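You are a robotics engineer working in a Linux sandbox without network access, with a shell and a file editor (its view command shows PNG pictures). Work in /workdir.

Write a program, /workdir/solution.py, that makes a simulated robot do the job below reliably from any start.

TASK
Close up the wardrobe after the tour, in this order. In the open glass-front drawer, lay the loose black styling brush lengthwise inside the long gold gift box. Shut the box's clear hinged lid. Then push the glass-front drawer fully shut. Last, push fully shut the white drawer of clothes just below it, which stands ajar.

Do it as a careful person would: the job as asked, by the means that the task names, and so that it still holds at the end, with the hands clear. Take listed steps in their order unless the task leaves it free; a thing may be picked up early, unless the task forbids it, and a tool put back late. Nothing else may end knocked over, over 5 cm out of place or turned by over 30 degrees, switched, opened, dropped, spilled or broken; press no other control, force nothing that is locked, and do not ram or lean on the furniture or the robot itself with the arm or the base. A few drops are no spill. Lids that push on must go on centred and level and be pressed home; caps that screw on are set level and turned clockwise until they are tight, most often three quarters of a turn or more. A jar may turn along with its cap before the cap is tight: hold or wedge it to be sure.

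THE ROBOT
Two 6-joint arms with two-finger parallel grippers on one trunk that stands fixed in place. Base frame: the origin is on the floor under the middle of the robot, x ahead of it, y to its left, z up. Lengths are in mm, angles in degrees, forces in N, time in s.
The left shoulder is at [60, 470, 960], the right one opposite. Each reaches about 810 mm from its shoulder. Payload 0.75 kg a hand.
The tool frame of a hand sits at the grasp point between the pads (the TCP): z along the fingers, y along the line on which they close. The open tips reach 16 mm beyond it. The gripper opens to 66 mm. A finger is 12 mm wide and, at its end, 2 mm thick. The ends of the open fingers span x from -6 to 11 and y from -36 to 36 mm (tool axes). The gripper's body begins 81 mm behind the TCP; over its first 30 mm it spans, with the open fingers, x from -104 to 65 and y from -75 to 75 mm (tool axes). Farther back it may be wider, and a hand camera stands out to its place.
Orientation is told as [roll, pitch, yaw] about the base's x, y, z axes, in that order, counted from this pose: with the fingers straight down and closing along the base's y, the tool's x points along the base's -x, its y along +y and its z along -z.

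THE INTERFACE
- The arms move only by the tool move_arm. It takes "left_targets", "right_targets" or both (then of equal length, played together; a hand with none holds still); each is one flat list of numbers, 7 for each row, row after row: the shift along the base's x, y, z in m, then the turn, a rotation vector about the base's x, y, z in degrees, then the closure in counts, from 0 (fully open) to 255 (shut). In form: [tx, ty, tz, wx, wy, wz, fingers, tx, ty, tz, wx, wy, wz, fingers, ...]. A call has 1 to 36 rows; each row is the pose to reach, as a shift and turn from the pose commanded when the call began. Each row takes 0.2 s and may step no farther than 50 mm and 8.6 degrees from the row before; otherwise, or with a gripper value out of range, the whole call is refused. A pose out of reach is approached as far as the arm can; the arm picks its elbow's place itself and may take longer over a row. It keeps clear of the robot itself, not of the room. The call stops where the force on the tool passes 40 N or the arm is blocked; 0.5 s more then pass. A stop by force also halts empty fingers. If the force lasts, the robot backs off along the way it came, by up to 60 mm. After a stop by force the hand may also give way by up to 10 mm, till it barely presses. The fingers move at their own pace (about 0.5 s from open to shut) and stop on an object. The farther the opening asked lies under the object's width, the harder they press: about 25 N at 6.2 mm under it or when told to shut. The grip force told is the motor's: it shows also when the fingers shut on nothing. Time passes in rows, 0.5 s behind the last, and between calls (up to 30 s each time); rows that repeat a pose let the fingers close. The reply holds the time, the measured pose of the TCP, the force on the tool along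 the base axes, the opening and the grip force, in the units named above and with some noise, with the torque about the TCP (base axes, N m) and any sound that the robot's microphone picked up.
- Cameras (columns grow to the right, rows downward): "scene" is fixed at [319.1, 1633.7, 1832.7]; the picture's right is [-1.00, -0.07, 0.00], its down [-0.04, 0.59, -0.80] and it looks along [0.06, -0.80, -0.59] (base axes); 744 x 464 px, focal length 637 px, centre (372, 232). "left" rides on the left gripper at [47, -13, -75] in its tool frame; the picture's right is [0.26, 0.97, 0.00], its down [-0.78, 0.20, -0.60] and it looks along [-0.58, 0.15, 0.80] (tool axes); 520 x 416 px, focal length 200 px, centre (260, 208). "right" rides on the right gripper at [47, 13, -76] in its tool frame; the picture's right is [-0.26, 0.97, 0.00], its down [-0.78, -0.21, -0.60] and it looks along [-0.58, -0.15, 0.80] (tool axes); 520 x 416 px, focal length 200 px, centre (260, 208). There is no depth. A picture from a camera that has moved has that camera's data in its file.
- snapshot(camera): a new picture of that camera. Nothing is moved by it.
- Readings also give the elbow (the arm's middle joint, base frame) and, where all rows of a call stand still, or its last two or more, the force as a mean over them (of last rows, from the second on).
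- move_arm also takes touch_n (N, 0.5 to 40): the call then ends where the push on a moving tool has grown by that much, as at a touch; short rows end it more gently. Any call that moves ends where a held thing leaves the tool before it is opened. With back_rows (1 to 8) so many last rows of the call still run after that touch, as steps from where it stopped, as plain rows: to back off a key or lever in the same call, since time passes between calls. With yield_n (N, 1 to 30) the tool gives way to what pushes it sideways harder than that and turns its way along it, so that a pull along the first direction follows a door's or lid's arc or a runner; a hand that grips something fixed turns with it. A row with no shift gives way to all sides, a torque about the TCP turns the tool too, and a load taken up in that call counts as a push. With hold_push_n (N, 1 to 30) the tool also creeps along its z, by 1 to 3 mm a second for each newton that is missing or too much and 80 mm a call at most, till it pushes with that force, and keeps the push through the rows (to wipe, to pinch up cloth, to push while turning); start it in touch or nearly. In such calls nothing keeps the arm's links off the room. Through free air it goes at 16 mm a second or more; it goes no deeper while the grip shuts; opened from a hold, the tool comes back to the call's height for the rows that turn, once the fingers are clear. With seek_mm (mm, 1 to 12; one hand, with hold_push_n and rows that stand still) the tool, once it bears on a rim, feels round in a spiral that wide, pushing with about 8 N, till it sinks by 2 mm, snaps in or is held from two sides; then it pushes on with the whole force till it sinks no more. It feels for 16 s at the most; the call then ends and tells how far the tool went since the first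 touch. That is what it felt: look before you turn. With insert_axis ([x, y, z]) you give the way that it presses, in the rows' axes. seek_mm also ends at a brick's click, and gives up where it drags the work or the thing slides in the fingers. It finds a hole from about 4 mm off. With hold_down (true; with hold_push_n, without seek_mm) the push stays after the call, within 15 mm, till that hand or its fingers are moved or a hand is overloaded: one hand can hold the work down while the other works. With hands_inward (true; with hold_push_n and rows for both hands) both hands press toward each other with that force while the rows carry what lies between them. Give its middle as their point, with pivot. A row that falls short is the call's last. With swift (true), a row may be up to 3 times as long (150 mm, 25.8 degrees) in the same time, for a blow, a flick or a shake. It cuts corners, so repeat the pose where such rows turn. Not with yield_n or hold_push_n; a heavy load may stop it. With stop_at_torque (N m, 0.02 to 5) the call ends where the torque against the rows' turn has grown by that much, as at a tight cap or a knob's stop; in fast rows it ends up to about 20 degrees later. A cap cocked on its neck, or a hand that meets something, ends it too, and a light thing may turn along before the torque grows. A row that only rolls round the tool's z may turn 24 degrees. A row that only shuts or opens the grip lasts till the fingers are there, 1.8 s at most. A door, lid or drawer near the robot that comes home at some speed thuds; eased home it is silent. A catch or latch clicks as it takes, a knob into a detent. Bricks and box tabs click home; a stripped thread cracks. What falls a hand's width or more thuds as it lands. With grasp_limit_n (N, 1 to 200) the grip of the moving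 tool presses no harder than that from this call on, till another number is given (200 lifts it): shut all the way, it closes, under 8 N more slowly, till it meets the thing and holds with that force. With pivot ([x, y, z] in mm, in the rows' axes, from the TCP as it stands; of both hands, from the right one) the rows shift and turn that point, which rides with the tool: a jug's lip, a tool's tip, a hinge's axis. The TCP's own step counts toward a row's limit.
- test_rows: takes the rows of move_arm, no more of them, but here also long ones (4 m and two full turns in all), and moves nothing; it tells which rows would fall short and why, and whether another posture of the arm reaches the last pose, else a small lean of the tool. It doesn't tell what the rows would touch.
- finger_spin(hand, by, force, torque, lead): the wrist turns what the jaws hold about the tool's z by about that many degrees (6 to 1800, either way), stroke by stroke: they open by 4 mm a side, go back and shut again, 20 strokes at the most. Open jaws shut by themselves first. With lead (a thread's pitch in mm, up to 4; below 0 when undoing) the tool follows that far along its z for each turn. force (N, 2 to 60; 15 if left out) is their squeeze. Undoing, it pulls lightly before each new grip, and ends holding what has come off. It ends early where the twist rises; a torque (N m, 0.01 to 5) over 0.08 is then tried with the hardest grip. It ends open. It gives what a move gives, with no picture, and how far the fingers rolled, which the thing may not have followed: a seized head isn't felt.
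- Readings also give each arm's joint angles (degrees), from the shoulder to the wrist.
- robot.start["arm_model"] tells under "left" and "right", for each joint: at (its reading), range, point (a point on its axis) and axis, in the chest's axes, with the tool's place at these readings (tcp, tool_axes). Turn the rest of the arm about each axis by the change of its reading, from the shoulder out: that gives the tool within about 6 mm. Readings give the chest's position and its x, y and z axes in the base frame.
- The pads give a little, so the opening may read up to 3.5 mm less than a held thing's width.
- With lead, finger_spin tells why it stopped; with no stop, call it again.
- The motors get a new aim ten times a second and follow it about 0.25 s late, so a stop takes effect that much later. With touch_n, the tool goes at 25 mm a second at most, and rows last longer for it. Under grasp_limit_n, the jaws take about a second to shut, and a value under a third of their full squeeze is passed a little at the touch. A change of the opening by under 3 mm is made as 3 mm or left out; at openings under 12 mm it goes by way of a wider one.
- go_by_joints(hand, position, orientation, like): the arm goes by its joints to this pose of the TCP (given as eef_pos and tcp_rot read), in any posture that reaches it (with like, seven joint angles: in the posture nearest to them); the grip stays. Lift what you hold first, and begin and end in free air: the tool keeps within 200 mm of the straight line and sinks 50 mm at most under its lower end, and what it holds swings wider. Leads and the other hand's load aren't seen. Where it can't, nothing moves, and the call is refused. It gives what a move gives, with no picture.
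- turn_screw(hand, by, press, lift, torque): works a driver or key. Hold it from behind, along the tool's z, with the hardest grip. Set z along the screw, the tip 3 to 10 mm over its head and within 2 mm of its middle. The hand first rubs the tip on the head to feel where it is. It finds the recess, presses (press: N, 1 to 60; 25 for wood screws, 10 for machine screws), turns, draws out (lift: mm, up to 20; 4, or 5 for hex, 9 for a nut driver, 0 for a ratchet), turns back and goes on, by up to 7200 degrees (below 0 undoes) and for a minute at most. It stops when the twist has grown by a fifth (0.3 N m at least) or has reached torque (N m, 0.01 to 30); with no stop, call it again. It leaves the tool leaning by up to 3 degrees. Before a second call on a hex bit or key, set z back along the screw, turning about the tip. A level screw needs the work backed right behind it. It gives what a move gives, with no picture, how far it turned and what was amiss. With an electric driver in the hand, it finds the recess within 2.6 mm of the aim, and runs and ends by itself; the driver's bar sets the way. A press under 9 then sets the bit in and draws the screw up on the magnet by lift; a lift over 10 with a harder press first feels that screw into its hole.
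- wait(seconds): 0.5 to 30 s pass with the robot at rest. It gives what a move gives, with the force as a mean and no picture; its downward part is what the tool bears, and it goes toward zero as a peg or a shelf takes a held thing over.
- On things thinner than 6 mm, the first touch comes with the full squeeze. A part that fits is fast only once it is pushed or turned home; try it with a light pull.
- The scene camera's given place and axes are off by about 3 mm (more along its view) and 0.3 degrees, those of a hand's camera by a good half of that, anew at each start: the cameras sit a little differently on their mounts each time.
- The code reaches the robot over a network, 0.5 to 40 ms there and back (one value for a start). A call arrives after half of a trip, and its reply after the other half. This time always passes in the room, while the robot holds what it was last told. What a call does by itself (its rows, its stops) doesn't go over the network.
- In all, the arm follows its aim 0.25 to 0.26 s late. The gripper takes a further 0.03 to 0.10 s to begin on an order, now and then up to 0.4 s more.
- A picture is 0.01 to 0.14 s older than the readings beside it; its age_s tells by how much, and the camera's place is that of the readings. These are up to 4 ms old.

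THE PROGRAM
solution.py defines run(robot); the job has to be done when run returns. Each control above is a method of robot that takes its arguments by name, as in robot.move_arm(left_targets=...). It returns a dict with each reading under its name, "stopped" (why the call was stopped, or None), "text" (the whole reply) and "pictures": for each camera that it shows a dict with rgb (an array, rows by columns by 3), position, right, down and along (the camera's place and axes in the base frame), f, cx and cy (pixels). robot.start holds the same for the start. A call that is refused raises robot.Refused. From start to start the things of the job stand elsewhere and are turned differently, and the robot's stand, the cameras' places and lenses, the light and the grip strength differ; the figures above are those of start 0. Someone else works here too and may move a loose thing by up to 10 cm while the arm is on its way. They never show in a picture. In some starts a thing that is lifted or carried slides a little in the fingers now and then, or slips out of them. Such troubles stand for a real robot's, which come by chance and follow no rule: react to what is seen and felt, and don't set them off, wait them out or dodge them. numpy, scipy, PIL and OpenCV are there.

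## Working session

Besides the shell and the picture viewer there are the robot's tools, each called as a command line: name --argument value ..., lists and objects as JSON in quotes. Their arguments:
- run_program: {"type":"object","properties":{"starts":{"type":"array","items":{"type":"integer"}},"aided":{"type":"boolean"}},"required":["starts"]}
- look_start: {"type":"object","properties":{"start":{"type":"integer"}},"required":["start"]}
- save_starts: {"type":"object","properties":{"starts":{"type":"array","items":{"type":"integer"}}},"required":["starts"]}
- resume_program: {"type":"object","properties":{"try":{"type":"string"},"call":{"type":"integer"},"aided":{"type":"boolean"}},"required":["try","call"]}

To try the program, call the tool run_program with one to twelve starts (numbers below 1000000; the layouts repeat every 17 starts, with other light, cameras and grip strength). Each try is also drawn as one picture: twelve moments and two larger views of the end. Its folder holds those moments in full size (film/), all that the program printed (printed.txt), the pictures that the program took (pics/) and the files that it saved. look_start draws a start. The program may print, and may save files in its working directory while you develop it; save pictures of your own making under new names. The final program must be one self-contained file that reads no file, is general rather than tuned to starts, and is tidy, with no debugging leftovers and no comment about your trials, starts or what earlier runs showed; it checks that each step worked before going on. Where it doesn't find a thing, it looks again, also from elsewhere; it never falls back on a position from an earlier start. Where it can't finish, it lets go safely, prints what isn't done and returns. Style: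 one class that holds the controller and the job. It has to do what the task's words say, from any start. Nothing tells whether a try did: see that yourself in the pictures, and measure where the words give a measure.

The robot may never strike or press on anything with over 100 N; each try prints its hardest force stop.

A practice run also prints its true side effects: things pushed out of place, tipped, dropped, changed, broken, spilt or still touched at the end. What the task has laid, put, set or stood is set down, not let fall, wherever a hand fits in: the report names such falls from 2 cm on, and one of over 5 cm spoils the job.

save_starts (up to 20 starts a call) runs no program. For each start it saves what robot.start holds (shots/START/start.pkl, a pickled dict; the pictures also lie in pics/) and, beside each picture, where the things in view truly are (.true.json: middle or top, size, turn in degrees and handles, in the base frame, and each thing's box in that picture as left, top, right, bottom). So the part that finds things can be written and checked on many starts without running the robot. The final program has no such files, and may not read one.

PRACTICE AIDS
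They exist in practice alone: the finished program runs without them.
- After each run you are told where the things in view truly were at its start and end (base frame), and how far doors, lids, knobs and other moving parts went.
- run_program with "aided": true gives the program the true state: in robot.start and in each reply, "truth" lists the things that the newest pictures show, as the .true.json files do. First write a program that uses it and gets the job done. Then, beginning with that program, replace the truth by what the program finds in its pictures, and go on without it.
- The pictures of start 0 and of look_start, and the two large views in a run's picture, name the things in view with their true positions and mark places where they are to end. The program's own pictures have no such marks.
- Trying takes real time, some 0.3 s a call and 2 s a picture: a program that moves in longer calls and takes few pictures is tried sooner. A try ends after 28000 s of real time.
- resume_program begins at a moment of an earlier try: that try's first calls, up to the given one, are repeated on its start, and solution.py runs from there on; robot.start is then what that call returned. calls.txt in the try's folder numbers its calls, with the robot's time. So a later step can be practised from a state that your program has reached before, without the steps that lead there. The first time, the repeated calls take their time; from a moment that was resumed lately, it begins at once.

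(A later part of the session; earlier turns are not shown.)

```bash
            if not self.settle(hand, raised(self.laying_pose(self.held), rise), within, speed=150 if rise > 50 else 60):
                self.note('blocked')  # DEV
            view = self.see_held(hand)
            if view is None:
                return False
            self.see_box(hand, view)
            self.note('lay %d' % rise)  # DEV
        self.grip(hand, self.reading[hand + '_width'] + 8)
        self.held = None
        self.note('released')  # DEV
        self.move(hand, raised(self.tool(hand), 45), speed=60)
        self.opening[hand] = OPEN
        self.move(hand, raised(self.tool(hand), 70))
        self.see_box(hand)
        return True

    # ---------------------------------------------------------------- the lid

    def lid_path(self, hand, start_angle):
        """Fingertip poses that come down behind the lid and follow it round until it lies on the box."""
        tip = frame((-5, 0, -16))
        back = HINGE + (LID * -np.cos(np.radians(start_angle)) + 20, 0, LID * np.sin(np.radians(start_angle)) - 20)
        points = [back + (0, 0, 60), back]
        for angle in np.radians(np.linspace(start_angle, 8, 10)):
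            rising = angle > np.pi / 2
            points.append(HINGE + (-np.cos(angle) * (LID if rising else 76), 0, np.sin(angle) * LID - 18 if rising else 76 * np.sin(angle)))
        towards = 1 if hand == 'right' else -1
        last = self.within_reach(hand, self.box @ frame(points[-1], y=12) @ DOWN @ tip) @ inv(tip)
        plans = []
        for yaw, lean, tilt in itertools.product((0, 20, -20, 40, -40), (0, 8, -8), range(0, 41, 5)):
            first = self.box @ frame(back, x=tilt * towards, y=lean, z=yaw) @ DOWN
            turn = step_between(first, last) * (0, 0, 0, 1, 1, 1)
            path = []
            for point, share in zip(points, np.clip(np.linspace(-0.4, 1.1, len(points)), 0, 1)):
                pose = stepped(first, turn * share)
                pose[:3, 3] = carry(self.box, point)
                path.append(pose @ tip)
            room = min(self.clearance(pose, 0, with_box=False) for pose in path[:6])
            plans.append((tilt / 2 + abs(yaw) / 2 + abs(lean - 3) + 3 * max(0, 25 - room), room, path))
        for _, room, path in sorted(plans, key=lambda plan: plan[0]):
            if room > 8 and self.reaches(hand, *path[:5], stretch=MAX_STRETCH - 12):
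                return path
        raise Unfinished('the hand cannot get behind the lid')

    def shut_lid(self):
        hand = self.box_hand()
        view = self.view_box(hand)
        self.note('lid', view)  # DEV
        path = self.lid_path(hand, 130)
        self.opening[hand] = 0
        self.move(hand, at_height(path[0], TRAVEL_HEIGHT))
        self.settle(hand, path[1], within=4, speed=100)
        for part in (path[2:5], path[5:8], path[8:]):
            self.move(hand, *part, speed=70)
            self.note('arc')  # DEV
        self.send(hand, [np.zeros(6)] * 8, hold_push_n=6)
        self.note('pressed')  # DEV
        self.move(hand, raised(self.tool(hand), 50), speed=80)
        view = self.view_box(hand)
        self.note('lid', view)  # DEV

    # ---------------------------------------------------------------- the drawers

    def pushing_pose(self, u, v, z, lean, roll=0):
        """The shut fingers' tip at a point, leaning from the vertical along the way from the left shoulder."""
        way = np.array([u, v]) - carry(inv(self.drawer), self.chains['left']['points'][1])[:2]
        return frame((u, v, z), z=np.degrees(np.arctan2(way[1], way[0])), y=-lean) @ DOWN @ frame(z=roll) @ frame((0, 0, -16))

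    def push_home(self, pose_at, near, home):
        hand = 'left'
        for u in np.linspace(near, home - 25, 4)[1:]:
            self.move(hand, pose_at(u), speed=70)
            self.note('push')  # DEV
        for _ in range(3):
            before = self.tool(hand)[0, 3]
            self.move(hand, frame((50, 0, 0)) @ self.tool(hand), speed=20, touch_n=8)
            self.note('home')  # DEV
            if self.tool(hand)[0, 3] - before < 1.5:
                break

    def shut_drawers(self):
        hand = 'left'
        self.take_turn(hand)
        self.opening[hand] = 0
        shoulder_v = carry(inv(self.drawer), self.chains[hand]['points'][1])[1]
        v = shoulder_v - 200

        def on_glass(u):
            lean = np.interp(u, (0, 280), (30, 58))
            return frame((u, v, np.interp(u, (0, 60), (820, 810))), y=-lean) @ DOWN @ frame((0, 0, -16))
        self.travel(hand, raised(on_glass(-20), 60), within=5)
        self.look(hand)
        self.settle(hand, on_glass(-20), within=4, speed=80)
        self.move(hand, on_glass(10), speed=40)
        self.note('push')  # DEV
        self.push_home(on_glass, 10, CABINET - 4)
        self.move(hand, on_glass(280))
        self.look(hand)
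        self.look('scene')

        def on_low(u, z=LOW_DRAWER_TOP - 25):
            return self.pushing_pose(u, shoulder_v, z, 50, 90)
        self.move(hand, on_low(230, 810), on_low(230, 700))
        self.look(hand)
        self.settle(hand, on_low(LOW_DRAWER_FRONT - 30), within=5)
        self.look(hand)
        self.push_home(on_low, LOW_DRAWER_FRONT - 30, CABINET)
        self.move(hand, on_low(280), on_low(250, 750))
        self.look(hand)
        self.move(hand, on_low(250, 900))
        self.look('scene')

    # ---------------------------------------------------------------- the job

    def run(self):
        self.survey()
        self.make_room()
        self.fetch_brush()
        self.lay_brush()
        self.shut_lid()
        self.shut_drawers()


def run(robot):
    WardrobeJob(robot).run()
E
cat > dev.py <<'E'


import pickle, traceback
def six(T): return np.r_[T[:3,3],rotvec(T)].round(1).tolist()
def xyy(T): return [*T[:2,3].round(1).tolist(),round(float(yaw_of(T)),1)]
class Dev(WardrobeJob):
    n=0;T={};pend=None;fmax=0;TD=None
    def __init__(s,robot):
        super().__init__(robot);s.upd(robot.start);snap=robot.snapshot
        class R:
            start=robot.start;Refused=robot.Refused
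            def __getattr__(_,k): return getattr(robot,k)
            def snapshot(_,camera):
                rep=snap(camera=camera);s.upd(rep);s.pic=dict(rep['pictures'][camera]);return rep
        s.robot=R();s.keys={l.split(':')[0] for l in robot.start['text'].split('\n')}
    def upd(s,rep):
        for t in rep.get('truth') or []: s.T[t['name']]=t
        if s.TD is None and 'glass-front drawer' in s.T:
            t=s.T['glass-front drawer'];o=np.array(t['handles'][0]);c=np.array(t['centre']);a=np.degrees(np.arctan2(*(c-o)[1::-1]));o[2]=0;s.TD=frame(o,z=a)@frame((2,0,0))
    def true(s):
        if s.TD is None: return None,None
        b=s.T['gift box'];r=s.T.get('styling brush')
        return inv(s.TD)@frame([*b['centre'][:2],RIM],z=b['yaw']%180-90),r and inv(s.TD)@frame(r['centre'],z=r['yaw'])
    def send(s,hand,steps,**o):
        ok=super().send(hand,steps,**o);r=s.reading;s.h=hand
        extra=[l[:110] for l in r['text'].split('\n') if l.startswith('heard') or 'out of reach' in l]
        if not ok or extra: print('  !!',r['time'],hand,r[hand+'_eef_pos'],r[hand+'_contact_force'],(r['stopped'] or '')[:95],extra)
        return ok
    def look(s,cam):
        v=super().look(cam);s.n+=1;s.cur=dict(n=s.n,cam=cam,pic=s.pic,reading={k:x for k,x in s.reading.items() if k not in('pictures','truth','arm_model')},T=dict(s.T),TD=s.TD,calls=[],
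          state=dict(drawer=s.drawer,box=s.box,brush=s.brush,held=s.held,offset=dict(s.offset),located=dict(s.located)),caller=traceback.extract_stack()[-2].name)
        s.save();return v
    def save(s): pickle.dump(s.cur,open('p%03d.pkl'%s.cur['n'],'wb'))
    def search(s,*a,**k):
        r=super().search(*a,**k);s.sc=r[1];return r
    def find_glass(s,*a,**k):
        r=super().find_glass(*a,**k);s.gc=r[1];return r
    def fit(s,view,edges,*a,**k):
        r=super().fit(view,edges,*a,**k);s.sh=r[2];s.cur['calls'].append(view['dbg']);s.save();return r
    def locate(s,hand,view,edges,*a):
        s.sh=s.gc=0;r=super().locate(hand,view,edges,*a);isbox=edges is BOX_EDGES;t=s.true()[0 if isbox else 1]
        print('%3d'%s.n,hand[0],'box' if isbox else 'brush','z%d'%s.tool(hand)[2,3],'sc %.2f gl %.3f sh %.2f'%(s.sc,s.gc,s.sh),r is not None and xyy(r),'true',t is not None and xyy(t),'off',six(s.offset[hand]))
        return r
    def see_held(s,hand):
        s.sh=0;old=s.held;r=super().see_held(hand)
        print('%3d'%s.n,'held sh %.2f'%s.sh,'w',s.reading[hand+'_width'],r is not None and six(inv(old)@s.held));return r
    def note(s,tag,*a):
        h=getattr(s,'h','left');r=s.reading
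        if tag=='plan':
            g=a[1];print('PLAN direct',a[0],'end',np.sign(g[0,0]),'tilt %.0f lean %.0f room %.0f'%(np.degrees(np.arcsin(g[0,2]))*np.sign(g[0,0]),np.degrees(np.arcsin(g[2,1])),s.clearance(s.brush@g)));return
        if tag=='lid':
            an,sc=s.lid_angle(a[0]);print('LID true',s.T.get('gift box lid',{}).get('now'),'peaks',[(an[i],round(sc[i],2)) for i in range(len(an)) if sc[i]>.08 and sc[i]==sc[max(0,i-3):i+4].max()]);return
        msg=''
        if s.TD is not None:
            s.robot.snapshot(camera='scene');b,br=s.true()
            if tag in('push','home'): msg='glass %s low %s'%(s.T['glass-front drawer']['now'],s.T.get('sweater drawer',{}).get('now'))
            else: msg='box %s t%s lid %s brush %s t%s'%(xyy(b),s.T['gift box']['tilt'],s.T['gift box lid']['now'],br is not None and [*xyy(br),br[2,3].item()],s.T.get('styling brush',{}).get('tilt'))
        print('  >',tag,r['time'],s.tool(h)[:3,3].round(1).tolist(),'F',r[h+'_contact_force'],'w',r[h+'_width'],'q2',r[h+'_joint angles'][1],msg)
def run(robot):
    Dev(robot).run()
E
cat > mk.sh <<'E'
cat head.py body.py dev.py $1 > solution.py
E
cat > off.py <<'E'
import pickle,sys,glob,numpy as np,cv2
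exec(open('head.py').read()+open('body.py').read()+open('dev.py').read())
from mont import mont
def L(p): return pickle.load(open(p,'rb'))
class Fake:
    Refused=Exception
    def __init__(s,start): s.start=start
    def snapshot(s,camera): return {'pictures':{camera:s.pic or s.start['pictures'][camera]}}
    pic=None
def job(n):
    j=WardrobeJob(Fake(L(f'shots/{n}/start.pkl')));j.note=lambda *a:None;return j
E
cat > t1.py <<'E'
from off import *
import time
for n in range(17):
    j=job(n);j.survey();t0=time.time();j.box[0,3]=max(98,j.box[0,3])
    dg=j.direct_grasps();g=j.best_grasp(j.brush,dg,12);d=g is not None
    if not d:
        others = [(abs(lean) + abs(tilt - 15) / 3 + 15 * (j.brush[1, 0] * end > 0), j.grasp(end, tilt, lean)) for end in (1, -1) for tilt in range(-15, 31, 5) for lean in range(-30, 31, 5)]
        g=j.best_grasp(j.brush,others,8)
    lay=j.laying_pose(inv(g));h=j.box_hand()
    print(n,xyy(j.brush),'ndirect',len(dg)//7,d,'end',np.sign(g[0,0]),'tilt %.0f lean %.0f room %.0f'%(np.degrees(np.arcsin(g[0,2]))*np.sign(g[0,0]),np.degrees(np.arcsin(g[2,1])),j.clearance(j.brush@g)),j.posture('left',j.brush@g).round(),j.posture('left',lay).round(),(lay[:3,3]-j.box[:3,3]).round(),end=' ')
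    try: p=j.lid_path(h,130);print(h,rotvec(p[0]@DOWN).round(),rotvec(p[-1]@DOWN).round(),round(min(j.clearance(x,0,False) for x in p)),'%.1fs'%(time.time()-t0))
    except Unfinished as e: print(e)
E
python3 t1.py
```

```text
0 [91.0, 52.0, -102.0] ndirect 9 True end 1.0 tilt 25 lean -0 room 18 [-20.  41. 104.  25.  53.  34.] [ 36.  36. 107.  45.  28.  81.] [-1. 24. -3.] left [-10.  -8.   1.] [-0. 12.  0.] 28 0.3s
1 [77.0, 62.0, -108.0] ndirect 6 True end 1.0 tilt 30 lean -0 room 16 [ 11.  33. 132.  64.  34.  27.] [ 57.  55.  68.  23.  31. 134.] [-1. 24. -3.] right [10. -8. -1.] [ 0. 12. -0.] 28 0.4s
2 [79.0, 56.0, 126.0] ndirect 1 False end -1.0 tilt -5 lean 5 room 20 [ 37.  37. 109.   6.  40. 163.] [ 63.  80.  10.  -4.  85. 158.] [ -1. -18.  -1.] right [10. -8. -1.] [ 0. 12. -0.] 28 0.4s
3 [119.0, 116.0, 108.0] ndirect 3 False end -1.0 tilt 25 lean -5 room 18 [  19.   31.  136.  -70.  -17. -160.] [ 62.  76.  22.  10.  58. 150.] [ -0. -14.  -3.] right [ 0. -8.  0.] [ 0. 12.  0.] 29 0.4s
4 [97.0, 58.0, -72.0] ndirect 9 True end -1.0 tilt 25 lean -0 room 18 [ 28.  38. 113. -25.  49. -28.] [ 56.  51.  75.  23.  34. 125.] [ -1. -14.  -3.] right [20. -8. -1.] [ 0. 12. -0.] 28 0.3s
5 [127.0, -20.0, -90.0] ndirect 7 False end 1.0 tilt 15 lean -10 room 14 [ 33.  33. 123.  42.  10.  83.] [ 59.  63.  48.   5.  55. 149.] [ 0. 23. -2.] right [ 5. -8. -0.] [ 0. 12. -0.] 29 0.4s
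6 [101.0, 86.0, 66.0] ndirect 3 False end -1.0 tilt 15 lean -0 room 23 [ 26.  32. 122.  33.  28.  64.] [ 62.  81.  10.   4.  72. 154.] [ -1. -15.  -2.] right [ 0. -8.  0.] [ 0. 12.  0.] 29 0.4s
7 [73.0, 76.0, 114.0] ndirect 7 True end 1.0 tilt 25 lean -0 room 17 [ 40.  39. 111. -10.  54. -12.] [ 57.  55.  66.  14.  36. 143.] [-1. 24. -3.] right [15. -8. -1.] [ 0. 12. -0.] 28 0.3s
8 [77.0, 48.0, -96.0] ndirect 7 True end 1.0 tilt 30 lean 9 room 19 [ 13.  34. 130.  60.  36.  45.] [ 58.  54.  70.  25.  30. 130.] [-2. 24. -3.] right [ 0. -8.  0.] [ 0. 12.  0.] 29 0.4s
9 [83.0, 40.0, 102.0] ndirect 9 True end 1.0 tilt 25 lean -0 room 15 [ 42.  38. 113. -15.  52. -18.] [ 56.  49.  80.  19.  29. 137.] [-1. 24. -3.] right [25. -8. -2.] [ 0. 12. -0.] 28 0.4s
10 [107.0, 40.0, -114.0] ndirect 7 True end -1.0 tilt 30 lean -6 room 18 [ 46.  41. 110. -31.  53. -42.] [ 60.  61.  57.  19.  36. 139.] [  0. -14.  -3.] right [ 5. -8. -0.] [ 0. 12. -0.] 29 0.3s
11 [123.0, 88.0, 84.0] ndirect 2 False end -1.0 tilt 10 lean -10 room 18 [ 30.  30. 127.  23.   9.  98.] [ 61.  81.  10.   1.  74. 157.] [  0. -16.  -2.] right [10. -8. -1.] [ 0. 12. -0.] 28 0.3s
12 [109.0, 78.0, 102.0] ndirect 3 True end 1.0 tilt 30 lean 9 room 13 [ 47.  45.  99. -24.  62. -10.] [ 59.  60.  59.  20.  35. 137.] [-2. 24. -3.] right [ 0. -8.  0.] [ 0. 12.  0.] 29 0.2s
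13 [91.0, 92.0, 126.0] ndirect 9 False end -1.0 tilt -5 lean 0 room 22 [  3.  29. 128.  -9.  26. 134.] [ 59.  50.  73.  -6.  60. 150.] [ -1. -18.  -1.] left [-10.  -8.   1.] [-0. 12.  0.] 28 0.3s
14 [117.0, 2.0, -102.0] ndirect 3 False end 1.0 tilt -5 lean -10 room 18 [ 49.  35. 115. -22.  27. 147.] [ 67.  81.  10.  -4.  88. 158.] [ 0. 20. -1.] right [ 0. -8.  0.] [ 0. 12.  0.] 29 0.4s
15 [81.0, 62.0, -90.0] ndirect 9 True end 1.0 tilt 25 lean 9 room 14 [  3.  31. 133.  55.  32.  49.] [ 54.  51.  76.  19.  32. 134.] [-2. 24. -3.] right [30. -8. -2.] [-0. 12.  0.] 28 0.2s
16 [99.0, 64.0, -114.0] ndirect 7 True end 1.0 tilt 25 lean -9 room 13 [  7.  33. 128.  61.  31.  20.] [ 54.  56.  64.  17.  38. 137.] [ 0. 24. -3.] right [30. -8. -2.] [-0. 12.  0.] 28 0.2s
```

```bash
cd /workdir && cat mk.sh && cat head.py && wc -l body.py dev.py
```

```text
cat head.py body.py dev.py $1 > solution.py
"""Lays the styling brush in the gift box, shuts the box's lid and pushes both drawers home.

Poses are 4 x 4 matrices in mm. Unless named otherwise they are given in the drawer's frame: x (u) points into
the wardrobe from the glass front, y (v) runs along the glass to the left, z is the height over the room's floor.
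"""
import itertools

import cv2
import numpy as np
from numpy.linalg import inv, norm


def twist(values):
    """Pose from a shift and a rotation vector in degrees."""
    T = np.eye(4)
    T[:3, 3] = values[:3]
    T[:3, :3] = cv2.Rodrigues(np.radians(np.array(values[3:], float)))[0]
    return T


def frame(position=(0, 0, 0), **turns):
    """Pose at a position, turned about its own axes in the order named."""
    T = twist([*position, 0, 0, 0])
    for axis, angle in turns.items():
        T = T @ twist([0, 0, 0, *np.eye(3)['xyz'.index(axis)] * angle])
    return T


def rotvec(T):
    return np.degrees(cv2.Rodrigues(np.ascontiguousarray(T[:3, :3]))[0].ravel())


def step_between(a, b):
    """Shift and rotation vector, in the outer axes, that take pose a to pose b."""
    return np.r_[b[:3, 3] - a[:3, 3], rotvec(b[:3, :3] @ a[:3, :3].T)]


def stepped(T, step):
    moved = twist([0, 0, 0, *step[3:]]) @ T
    moved[:3, 3] = T[:3, 3] + step[:3]
    return moved


def raised(T, by):
    return frame((0, 0, by)) @ T


def at_height(T, z):
    return raised(T, z - T[2, 3])


def carry(T, points):
    return np.asarray(points, float) @ T[:3, :3].T + T[:3, 3]


def yaw_of(T):
    return np.degrees(np.arctan2(T[1, 0], T[0, 0]))


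def outline(stations):
    """Closed outline from one of its two mirrored halves."""
    half = np.array(stations, float)
    return np.vstack([half * (1, -1, 1), half[::-1], half[:1] * (1, -1, 1)])


def edge(corners, channel, side, spacing=8.0, weight=1.0):
    """Samples along a polyline: point, tangent, way to the side where the channel is high, channel, weight."""
    rows = []
    for a, b in zip(np.array(corners[:-1], float), np.array(corners[1:], float)):
        count = max(1, round(norm(b - a) / spacing))
        tangent = (b - a) / norm(b - a)
        high = side * np.cross(tangent, (0, 0, 1))
        rows += [[*(a + (b - a) * (i + 0.5) / count), *tangent, *high, channel, weight] for i in range(count)]
    return np.array(rows)


# Picture channels.
LIGHT, GOLD, PINK, TEAL, YELLOW = range(5)

# The wardrobe.
FLOOR = 686.0
GLASS_TOP = 838.0
CABINET = 362.0
LOW_DRAWER_TOP = 644.0
LOW_DRAWER_FRONT = 273.0
BOX_CORNER_V = -334.0
FAR = 2000.0
OBSTACLES = np.array([
    [(-FAR, -FAR, 0), (3, FAR, GLASS_TOP)],
    [(0, -FAR, 0), (14, FAR, 722)],
    [(0, -FAR, 0), (FAR, FAR, FLOOR - 10)],
    [(CABINET, -FAR, 0), (FAR, FAR, FAR)],
    [(0, -FAR, 0), (FAR, -450, 812)],
    [(188, -FAR, 0), (FAR, 0, 772)],
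    [(188, 0, 0), (FAR, FAR, 762)],
    [(225, 100, 0), (FAR, FAR, 803)],
    [(140, 225, 0), (FAR, FAR, 732)],
    [(0, 355, 0), (FAR, FAR, 772)]])

# The box: origin in the middle of its rim, x toward the hinge.
RIM = 748.0
BOX_FLOOR = -42.0
HINGE = np.array([47.0, 0.0, 1.0])
LID = 94.0
BOX_ROOM_U = 98.0
BOX_EDGES = np.vstack(
    [edge([(44 * s, -105 * s, 0), (44 * s, 105 * s, 0)], GOLD, 1) for s in (-1, 1)]
    + [edge([(40 * s, 107 * s, 0), (-40 * s, 107 * s, 0)], LIGHT, 1, 10, 0.5) for s in (-1, 1)]
    + [edge([(a + s, 109 * s, 0), (a - s, 109 * s, 0)], GOLD, -1, weight=3) for a in (-45.5, 46) for s in (-1, 1)])

# The brush: origin in its middle, x from the head to the handle.
BRUSH_HALF_HEIGHT = 19.0
BRUSH_GRIP = (-19.0, 0.0, 6.0)
BRUSH_OUTLINE = outline([(-99, 5, 6), (-93, 13, 6), (-82, 21, 6), (-66, 26, 6), (-48, 28, 6), (-30, 28, 6), (-12, 25, 6),
                         (2, 19, 6), (15, 14, 6), (33, 11, 6), (60, 11.5, 6), (82, 12, 6), (99, 8, 6)])
STRIPE = outline([(-81, 3, 15), (-72, 5.5, 17), (-48, 6, 19), (-24, 5.5, 18), (-15, 3, 17)])
BRUSH_EDGES = np.vstack([edge(BRUSH_OUTLINE, LIGHT, 1, 6), edge(STRIPE, PINK, -1, 5)])

# The hand, in its tool frame.
DOWN = frame(y=180)
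OPEN = 66.0
WRIST = 200.0
FINGER = np.array([(x, y, z) for z, thick, xs in ((16, 2, (-3, 7)), (-7, 11, (-12, 10)), (-30, 20, (-22, 14)),
                                                  (-52, 24, (-31, 24)), (-81, 24, (-31, 24)))
                   for x in xs for y in (0, thick)], float)
BODY = np.array(
    [(x, y, z) for x in (-27, 22) for y in range(-75, 76, 15) for z in (-81, -94, -107)]
    + [(x, y, z) for x, z in ((47, -71), (65, -81), (57, -95)) for y in (-28, 0, 28)]
    + [(x, y, z) for x, z in ((-50, -84), (-75, -87), (-102, -90), (-111, -114), (-90, -135)) for y in (-21, 21)]
    + [(x, y, z) for x in (-35, 35) for y in (-35, 35) for z in (-140, -170, -200)], float)

# The arm.
JOINTS = [0, 1, 3, 4, 5, 6]
JOINT_FRICTION = np.array([0.17, 0.95, 0.52, 0.23, 0.27, 0.17])
JOINT_MARGIN = np.array([10, 3, 8, 20, 6, 8])
MAX_STRETCH = 568.0
TRAVEL_HEIGHT = 890.0
REST = {'left': frame((290, 430, 1020)) @ DOWN, 'right': frame((270, -400, 1020)) @ DOWN}


class Unfinished(Exception):
    """A step of the job could not be done."""


  698 body.py
   60 dev.py
  758 total
```

```bash
cd /workdir && sed -n 1,420p body.py
```

```text
class WardrobeJob:
    def __init__(self, robot):
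        self.robot = robot
        self.reading = robot.start
        chest = np.array(robot.start['chest position'])
        self.chains = {}
        for hand in REST:
            model = robot.start['arm_model'][hand]
            axes = np.array(model['axis'])[JOINTS]
            tool = frame(model['tcp'] + chest)
            tool[:3, :3] = np.array(model['tool_axes']).T
            self.chains[hand] = dict(
                at=np.array(model['at'])[JOINTS], limits=np.array(model['range'])[JOINTS],
                points=np.array(model['point'])[JOINTS] + chest, axes=axes / norm(axes, axis=1, keepdims=True),
                tool=twist([*tool[:3, 3], *rotvec(tool)]))
        self.slack = {hand: np.zeros(6) for hand in REST}
        self.opening = {hand: OPEN for hand in REST}
        self.offset = {hand: np.eye(4) for hand in REST}
        self.located = {hand: False for hand in REST}
        self.drawer = np.eye(4)
        self.box = self.brush = self.held = None

    # ---------------------------------------------------------------- kinematics

    def forward(self, hand, q):
        """Tool pose in the base frame, and its Jacobian per degree."""
        chain = self.chains[hand]
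        T, axes, points = np.eye(4), [], []
        for axis, point, angle in zip(chain['axes'], chain['points'], q - chain['at']):
            axes.append(T[:3, :3] @ axis)
            points.append(carry(T, point))
            link = twist([0, 0, 0, *axis * angle])
            link[:3, 3] = point - link[:3, :3] @ point
            T = T @ link
        T = T @ chain['tool']
        return T, np.vstack([np.radians(np.cross(axes, T[:3, 3] - points)).T, np.transpose(axes)])

    def solve(self, hand, goal, q):
        q = np.array(q, float)
        for _ in range(30):
            T, J = self.forward(hand, q)
            miss = step_between(T, goal)
            if np.abs(miss).max() < 0.01:
                break
            change = np.linalg.solve(J.T @ J + 1e-3 * np.eye(6), J.T @ miss)
            q += change * min(1, 20 / np.abs(change).max())
        return q

    def wrist_from_shoulder(self, hand, goal):
        return carry(self.drawer @ goal, (0, 0, -WRIST)) - self.chains[hand]['points'][1]

    def posture(self, hand, goal):
        """Elbow-up joint angles for a goal."""
        way = self.wrist_from_shoulder(hand, goal)
        goal = self.drawer @ goal
        q = np.array([np.degrees(np.arctan2(way[1], way[0])) * self.chains[hand]['axes'][0, 2], 30, 90, 0, 60, 0])
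        T, J = self.forward(hand, q)
        q[5] = yaw_of(inv(T) @ goal) * (J[3:, 5] @ T[:3, 2])
        q = self.solve(hand, goal, q)
        if abs((q[3] + 180) % 360 - 180) > 90:
            q = q * (1, 1, 1, 1, -1, 1) + (0, 0, 0, 180, 0, 180)
        return (q + 180) % 360 - 180

    def reaches(self, hand, *goals, stretch=MAX_STRETCH):
        """Whether the arm gets to all goals, neither near full stretch nor near a joint's end."""
        low, high = self.chains[hand]['limits'].T
        return (all(norm(self.wrist_from_shoulder(hand, goal)) < stretch for goal in goals)
                and all(((low + JOINT_MARGIN < q) & (q < high - JOINT_MARGIN)).all()
                        for q in (self.posture(hand, goal) for goal in goals)))

    @staticmethod
    def fingers(opening):
        return [(FINGER + (0, opening / 2, 0)) * (1, side, 1) for side in (-1, 1)]

    def clearance(self, goal, opening=OPEN, with_box=True):
        """Least distance from the hand at a goal to the drawer and what is kept in it."""
        points = carry(goal, np.vstack([BODY, *self.fingers(opening)]))
        blocks = OBSTACLES
        if with_box:
            u, v = self.box[:2, 3]
            blocks = np.vstack([blocks, [[(u - 50, v - 112, 0), (u + 50, v + 112, RIM)],
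                                         [(u + 50, v - 112, 0), (u + 110, v + 112, 850)]]])
        beyond = np.maximum(blocks[:, None, 0] - points, points - blocks[:, None, 1])
        return (norm(np.maximum(beyond, 0), axis=2) + np.minimum(beyond.max(2), 0)).min()

    # ---------------------------------------------------------------- motion

    def read_pose(self, hand):
        roll, pitch, yaw = self.reading[hand + '_tcp_rot']
        return frame(self.reading[hand + '_eef_pos'], z=yaw, y=pitch, x=roll) @ DOWN

    def tool(self, hand):
        """Where the tool is, corrected by what its camera last saw."""
        return inv(self.drawer) @ self.read_pose(hand) @ self.offset[hand]

    def joints(self, hand):
        return self.solve(hand, self.read_pose(hand), np.array(self.reading[hand + '_joint angles'])[JOINTS])

    def send(self, hand, steps, **options):
        closure = round(255 * (1 - np.clip(self.opening[hand] / OPEN, 0, 1)))
        rows = [float(value) for step in steps for value in (*step[:3] / 1000, *step[3:], closure)]
        self.reading = self.robot.move_arm(**{hand + '_targets': rows}, **options)
        return not self.reading['stopped']

    def move(self, hand, *goals, speed=150, **options):
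        """Straight moves through the goals, each joint led by its friction. False if the move was stopped."""
        path = [self.read_pose(hand)]
        for goal in goals:
            start = path[-1]
            step = step_between(start, self.drawer @ goal @ inv(self.offset[hand]))
            count = int(max(1, np.ceil(norm(step[:3]) * 5 / speed), np.ceil(norm(step[3:]) / 6.5)))
            path += [stepped(start, step * (i + 1) / count) for i in range(count)]
        for first in range(1, len(path), 24):
            q = before = self.joints(hand)
            slack = self.slack[hand]
            aims = [self.forward(hand, q + slack)[0]]
            for pose in path[first:first + 24]:
                after = self.solve(hand, pose, q)
                q, slack = after, np.clip(slack + 12 * (after - q), -JOINT_FRICTION, JOINT_FRICTION)
                last = aims[-1]
                step = step_between(last, self.forward(hand, q + slack)[0])
                count = int(max(1, np.ceil(norm(step[:3]) / 48), np.ceil(norm(step[3:]) / 8.3)))
                aims += [stepped(last, step * (i + 1) / count) for i in range(count)]
            if not self.send(hand, [step_between(aims[0], aim) for aim in aims[1:37]], **options):
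                self.slack[hand] = np.zeros(6)
                return False
            now = self.joints(hand)
            self.slack[hand] = np.where(np.abs(now - before) > 0.4, slack,
                                        np.clip(q + slack - now, -JOINT_FRICTION, JOINT_FRICTION))
        return True

    def settle(self, hand, goal, within=1.5, speed=150):
        """Moves to a goal and corrects until the readings agree with it. False if the way is blocked."""
        stops = 0
        for _ in range(5):
            stops += not self.move(hand, goal, speed=speed)
            miss = norm(step_between(self.tool(hand), goal)[:3])
            if miss < within or stops == 2:
                break
        return miss < within + 4

    def travel(self, hand, goal, within=5.0, height=TRAVEL_HEIGHT):
        """Rises, crosses over to a goal, turning the way that the joints allow, and settles there."""
        self.offset[hand], self.located[hand] = np.eye(4), False
        for _ in range(3):
            start = at_height(self.tool(hand), max(self.tool(hand)[2, 3], height))
            end = at_height(goal, max(goal[2, 3], height))
            q0, q1 = self.joints(hand), self.posture(hand, end)
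            q0 = self.solve(hand, self.drawer @ start, q0)
            path = [start] if self.tool(hand)[2, 3] < height - 5 else []
            for share in np.linspace(0, 1, 2 + int(np.abs(q1 - q0).max() / 45))[1:]:
                pose = inv(self.drawer) @ self.forward(hand, q0 + share * (q1 - q0))[0]
                pose[:3, 3] = start[:3, 3] + share * (end - start)[:3, 3]
                path.append(pose)
            if self.move(hand, *path, speed=200):
                break
        return norm(step_between(self.tool(hand), goal)[:3]) < within or self.settle(hand, goal, within)

    def grip(self, hand, opening):
        self.opening[hand] = opening
        self.send(hand, [np.zeros(6)] * 3)
        return self.reading[hand + '_width']

    def rest(self, hand):
        if norm(self.read_pose(hand)[:3, 3] - REST[hand][:3, 3]) > 60:
            self.travel(hand, inv(self.drawer) @ REST[hand], within=25)

    def take_turn(self, hand):
        """Gets the other hand out of this one's way."""
        self.rest('left' if hand == 'right' else 'right')

    # ---------------------------------------------------------------- seeing

    @staticmethod
    def channels(rgb):
        """Brightness and colour measures, freed from the camera's exposure and colour cast."""
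        picture = rgb.astype(np.float32) + 4
        colours = picture[::4, ::4].reshape(-1, 3)
        level = colours.mean(1)
        colours = colours[(level >= np.percentile(level[level < 250], 40)) & (level < 250)]
        tints = np.log(colours / colours.mean(1, keepdims=True))
        cast = np.median(tints, 0)
        for radius in (0.12, 0.06, 0.04):
            near = np.abs(tints - cast).max(1) < radius
            cast = tints[near].mean(0) if near.any() else cast
        picture *= 130 / np.percentile(level, 85) / np.exp(cast)
        r, g, b = cv2.GaussianBlur(picture, (0, 0), 0.7).transpose(2, 0, 1)
        grey = (r + g + b) / 3
        light = np.log(grey + 10)
        yellow = 2.5 * (np.minimum(r, 1.1 * g) - b) / (grey + 60)
        pink = 5 * (r - g - np.abs(g - b) / 2) / (grey + 40)
        return [light, yellow + 0.5 * light, pink, np.clip((g - r) / (grey + 40), -0.04, 0.1), yellow]

    def look(self, camera):
        """A new picture, with the camera's pose; a hand's own fingers are blanked."""
        picture = self.robot.snapshot(camera=camera)['pictures'][camera]
        pose = frame(picture['position'])
        pose[:3, :3] = np.transpose([picture['right'], picture['down'], picture['along']])
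        view = dict(maps=self.channels(picture['rgb']), camera=inv(self.drawer) @ pose,
                    f=picture['f'], centre=np.array([picture['cx'], picture['cy']]))
        if camera in REST:
            view['camera'] = self.tool(camera) @ inv(self.read_pose(camera)) @ pose
            for finger in self.fingers(self.reading[camera + '_width']):
                view = self.hide(view, carry(self.tool(camera), finger))
        return view

    @staticmethod
    def project(view, points, shift=np.eye(4)):
        local = carry(inv(shift @ view['camera']), points)
        return view['centre'] + view['f'] * local[..., :2] / np.maximum(local[..., 2:], 1e-3)

    @staticmethod
    def sample(image, pixels):
        """Values at pixels; not a number outside the picture and where it is blanked."""
        where = np.clip(pixels, -9, 9999).astype(np.float32).reshape(-1, pixels.shape[-2], 2) - 0.5
        return cv2.remap(image, where, None, cv2.INTER_LINEAR, borderValue=np.nan).reshape(pixels.shape[:-1])

    @staticmethod
    def hide(view, points):
        """The view with a convex body blanked."""
        local = carry(inv(view['camera']), points)
        front, behind = local[local[:, 2] > 5], local[local[:, 2] <= 5]
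        local = np.vstack([front] + [a + (b - a) * (a[2] - 5) / (a[2] - b[2]) for a in front for b in behind])
        mask = np.zeros(view['maps'][LIGHT].shape, np.uint8)
        if len(local):
            corners = view['centre'] + view['f'] * local[:, :2] / local[:, 2:]
            cv2.fillConvexPoly(mask, cv2.convexHull(corners.astype(np.int32)), 1)
        mask = cv2.dilate(mask, np.ones((7, 7), np.uint8)) > 0
        return dict(view, maps=[np.where(mask, np.nan, image).astype(np.float32) for image in view['maps']])

    def search(self, view, edges, centre, span, yaws, cell=2.0, gap=3.0):
        """Best level pose of an edge model round a point, and its score from 0 to 1."""
        pad = int((norm(edges[:, :2], axis=1).max() + 10) / cell)
        half = (np.array(span) / cell).astype(int)
        us, vs = (c + cell * np.arange(-h - pad, h + pad + 1) for c, h in zip(centre, half))
        kinds, flat = edges[:, 9].astype(int), {}
        for kind in set(kinds):
            grid = np.stack(np.meshgrid(us, vs, [centre[2] + edges[kinds == kind, 2].mean()], indexing='ij'), -1)
            flat[kind] = cv2.GaussianBlur(self.sample(view['maps'][kind], self.project(view, grid[:, :, 0])), (3, 3), 0.7)
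        n, m = 2 * half + 1
        best, score = None, -np.inf
        for yaw in yaws:
            high, low = (np.round(carry(frame(z=yaw), edges[:, :3] + side * gap * edges[:, 6:9])[:, :2] / cell).astype(int) + pad
                         for side in (1, -1))
            total = np.zeros((n, m), np.float32)
            for (a, b), (c, d), kind in zip(high, low, kinds):
                total += np.nan_to_num(np.clip(flat[kind][a:a + n, b:b + m] - flat[kind][c:c + n, d:d + m], -0.4, 0.6))
            i, j = np.unravel_index(total.argmax(), total.shape)
            if total[i, j] > score:
                best, score = frame((us[i + pad], vs[j + pad], centre[2]), z=yaw), total[i, j]
        return best, score / len(edges) / 0.6

    def find_glass(self, view, centre, span, yaws, length):
        """The greenish top edge of the glass: its pose, its contrast and the outermost points seen of it."""
        us, vs = np.arange(-span - 8, span + 8.5), np.arange(-length, length + 1, 4.0)
        grid = np.stack(np.meshgrid(us, vs, [0.0], indexing='ij'), -1)[:, :, 0]
        best = None, 0.0, ()
        for yaw in yaws:
            T = frame((*centre, GLASS_TOP), z=yaw)
            teal = self.sample(view['maps'][TEAL], self.project(view, carry(T, grid)))
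            strips = teal[16:], teal[8:-8], teal[:-16]
            seen = np.isfinite(sum(strips))
            inner, line, outer = (np.where(seen, strip, 0).sum(1) / np.maximum(seen.sum(1), 25) for strip in strips)
            ridge = np.minimum(line - np.maximum(inner, outer), line + 0.01) * np.minimum(seen.sum(1) / 50, 1) ** 0.5
            ridge = np.convolve(ridge, np.ones(5) / 5, 'same')
            i = ridge.argmax()
            if ridge[i] > best[1] and seen[i].any():
                best = T @ frame((us[i + 8], 0, 0)), ridge[i], carry(T, grid[i + 8][seen[i]][[0, -1]])
        return best

    def match_edges(self, view, edges, pixels, normals, reach):
        """How far along its normal each edge sample's step lies in the picture, and how strong it is."""
        offsets = np.arange(-reach - 2, reach + 2.1, 0.5)
        probes = pixels[:, None] + offsets[:, None] * normals[:, None]
        kinds, profile = edges[:, 9].astype(int), np.zeros(probes.shape[:2])
        for kind in set(kinds):
            profile[kinds == kind] = self.sample(view['maps'][kind], probes[kinds == kind])
        rise = np.nan_to_num(profile[:, 6:] + profile[:, 5:-1] - profile[:, 1:-5] - profile[:, :-6]) / 2
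        offsets = offsets[3:-3]
        peak = (rise * np.exp(-0.3 * (offsets / reach) ** 2))[:, 1:-1].argmax(1) + 1
        a, b, c = (rise[np.arange(len(edges)), peak + k] for k in (-1, 0, 1))
        between = 0.25 * np.clip((a - c) / np.minimum(a - 2 * b + c, -1e-6), -1, 1)
        return offsets[peak] + between, np.clip((b - 0.08) / 0.25, 0, 1)

    def fit(self, view, edges, coarse, expected, spread, pivot=np.eye(4), camera_spread=np.zeros(6), glass=()):
        """Refines a thing's pose and the camera's together, each within its spread (mm and degrees).

        Returns the camera's correction, the thing's pose and the share of its edges that the picture bears out."""
        sigma = np.r_[camera_spread, spread]
        free = np.diag(sigma)[sigma > 0]
        x = np.zeros(len(free))
        eye = view['camera'][:3, 3]

        def poses(x):
            steps = x @ free
            return pivot @ twist(steps[:6]) @ inv(pivot), expected @ twist(steps[6:])

        def pixels(shift, thing, by=0):
            return self.project(view, carry(thing, edges[:, :3] + by), shift)

        def misses(x):
            shift, thing = poses(x)
            (u, _, z), rays = carry(shift, eye), (np.reshape(glass, (-1, 3)) - eye) @ shift[:3, :3].T
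            past_glass = (-u * rays[:, 2] - (GLASS_TOP - z) * rays[:, 0]) / np.hypot(rays[:, 0], rays[:, 2])
            return np.r_[((pixels(shift, thing) - targets) * normals).sum(1) * seen, past_glass]

        for reach in (0, 8, 6, 4, 3, 2, 2):
            placed = poses(x) if reach else (np.eye(4), coarse)
            targets = pixels(*placed)
            along = pixels(*placed, edges[:, 3:6]) - targets
            normals = along[:, ::-1] * (1, -1) / (norm(along, axis=1, keepdims=True) + 1e-9)
            normals *= np.sign(((pixels(*placed, edges[:, 6:9]) - targets) * normals).sum(1, keepdims=True))
            seen = np.isfinite(self.sample(view['maps'][LIGHT], targets))
            found, strength = self.match_edges(view, edges, targets, normals, reach) if reach else (np.zeros(len(edges)), 0.1)
            targets = targets + found[:, None] * normals
            for _ in range(4):
                miss = misses(x)
                J = np.stack([misses(x + 1e-3 * e) - miss for e in np.eye(len(x))], 1) * 1e3
                weight = np.r_[edges[:, 10] * strength * seen, np.ones(len(glass))] / 2
                if reach:
                    weight /= (1 + (miss / (0.3 * reach + 0.4)) ** 2) ** 2
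                x -= np.linalg.solve(J.T @ (weight[:, None] * J) + np.eye(len(x)), J.T @ (weight * miss) + x)
        good = seen & (strength > 0.3) & (np.abs(miss[:len(edges)]) < 1.5)
        view['dbg'] = (pixels(*poses(x)), targets, seen, good, miss, normals, strength, glass)  # DEV
        return *poses(x), good.sum() / max(seen.sum(), 0.4 * len(edges))

    def locate(self, hand, view, edges, expected, span, yaws):
        """Finds a thing on the drawer's floor with a hand's camera and corrects that hand's pose. None if not seen."""
        coarse, score = self.search(view, edges, expected[:3, 3], span, yaws)
        if score < 0.2:
            return None
        _, contrast, glass = self.find_glass(view, (0, view['camera'][1, 3]), 30, np.arange(-9, 9.1), 200)
        glass = glass if contrast > 0.02 else ()
        moved = step_between(expected, coarse)
        if self.located[hand] and norm(moved[:2]) < 12 and abs(moved[5]) < 8:
            spread, camera_spread = [2, 2, 0, 0, 0, 1], [3, 3, 3, 1.2, 1.2, 1.2]
        else:
            expected, spread, camera_spread = coarse, [30, 30, 0, 0, 0, 10], [6, 6, 6, 2.5, 2.5, 2.5]
        tool = self.tool(hand)
        shift, thing, share = self.fit(view, edges, coarse, expected, spread, tool @ frame((0, 0, -150)), camera_spread, glass)
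        if share < 0.5:
            return None
        self.offset[hand] = self.offset[hand] @ inv(tool) @ shift @ tool
        self.located[hand] = True
        view['camera'] = shift @ view['camera']
        return thing

    def see_box(self, hand, view=None, span=(110, 110)):
        view = view or self.look(hand)
        box = self.locate(hand, view, BOX_EDGES, self.box, span, yaw_of(self.box) + np.arange(-24, 25, 3))
        if box is not None:
            self.box = box
        return box is not None

    def see_brush(self, hand, span=(110, 130)):
        brush = self.locate(hand, self.look(hand), BRUSH_EDGES, self.brush, span, np.arange(0, 360, 5))
        if brush is not None:
            self.brush = brush
        return brush is not None

    def see_held(self, hand):
        """Measures how the brush sits in the hand. Returns the view without the brush, or None if it is gone."""
        view, tool = self.look(hand), self.tool(hand)
        if self.reading[hand + '_width'] < 15:
            self.held = None
            return None
        _, brush, share = self.fit(view, BRUSH_EDGES, tool @ self.held, tool @ self.held, [5, 2, 3, 6, 6, 5])
        self.held = inv(tool) @ brush
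        for part in (BRUSH_OUTLINE[:, 0] <= 15, BRUSH_OUTLINE[:, 0] >= 15):
            view = self.hide(view, carry(brush, np.vstack([BRUSH_OUTLINE[part] + (0, 0, dz) for dz in (-14, 6)])))
        return view

    def lid_angle(self, view):
        """The angle at which the lid's gold edge shows best."""
        angles = np.arange(0, 131, 2.0)
        radial = np.stack([-np.cos(np.radians(angles)), 0 * angles, np.sin(np.radians(angles))], 1)
        points = carry(self.box, (HINGE + (LID - 2) * radial)[:, None] + np.arange(-100, 101, 5)[:, None] * (0, 1, 0))
        pixels = self.project(view, points)
        along = pixels[:, -1] - pixels[:, 0]
        normals = along[:, None, ::-1] * (1, -1) / norm(along, axis=1)[:, None, None]
        line, *sides = (self.sample(view['maps'][YELLOW], pixels + k * normals) for k in (0, -9, 9))
        ridge = np.clip(line - np.maximum(*sides), 0, 0.5)
        return angles, np.nansum(ridge, 1) / np.maximum(np.isfinite(ridge).sum(1), 12)

    # ---------------------------------------------------------------- finding the drawer and the box

    def survey(self):
        view = self.look('scene')
        glass, contrast, _ = self.find_glass(view, (280, 250), 130, np.arange(-14, 14.1, 0.5), 420)
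        self.drawer = at_height(glass, 0)
        view['camera'] = inv(self.drawer) @ view['camera']
        box, score = self.search(view, BOX_EDGES, (100, -250, RIM), (70, 300), range(-9, 10, 3))
        along = frame((0, box[1, 3] - BOX_CORNER_V, 0))
        self.drawer, self.box = self.drawer @ along, inv(along) @ box
        view['camera'] = inv(along) @ view['camera']
        self.brush, score = self.search(view, BRUSH_EDGES, (105, 60, FLOOR + BRUSH_HALF_HEIGHT), (80, 250), range(0, 360, 6))

    def box_hand(self):
        return 'left' if (self.drawer @ self.box)[1, 3] > 0 else 'right'

    def within_reach(self, hand, pose):
        """A pose, tilted about the tool's point toward the hand's shoulder as far as reaching it takes."""
        for tilt in range(0, 41, 4):
            tilted = stepped(pose, np.array([0, 0, 0, tilt if hand == 'right' else -tilt, 0, 0]))
            if self.reaches(hand, tilted, stretch=MAX_STRETCH - 15):
                break
        return tilted

    def view_box(self, hand):
        """Looks down on the box with an empty hand; returns the view."""
        self.take_turn(hand)
        self.opening[hand] = OPEN
        for place in ((0, 0, 150), (30, 0, 200), (10, 60, 180), (10, -40, 180)):
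            self.travel(hand, self.within_reach(hand, frame(carry(self.box, place), y=20) @ DOWN), within=10)
            view = self.look(hand)
            if self.see_box(hand, view):
                return view
        raise Unfinished('the gift box was not found')

    def make_room(self):
```

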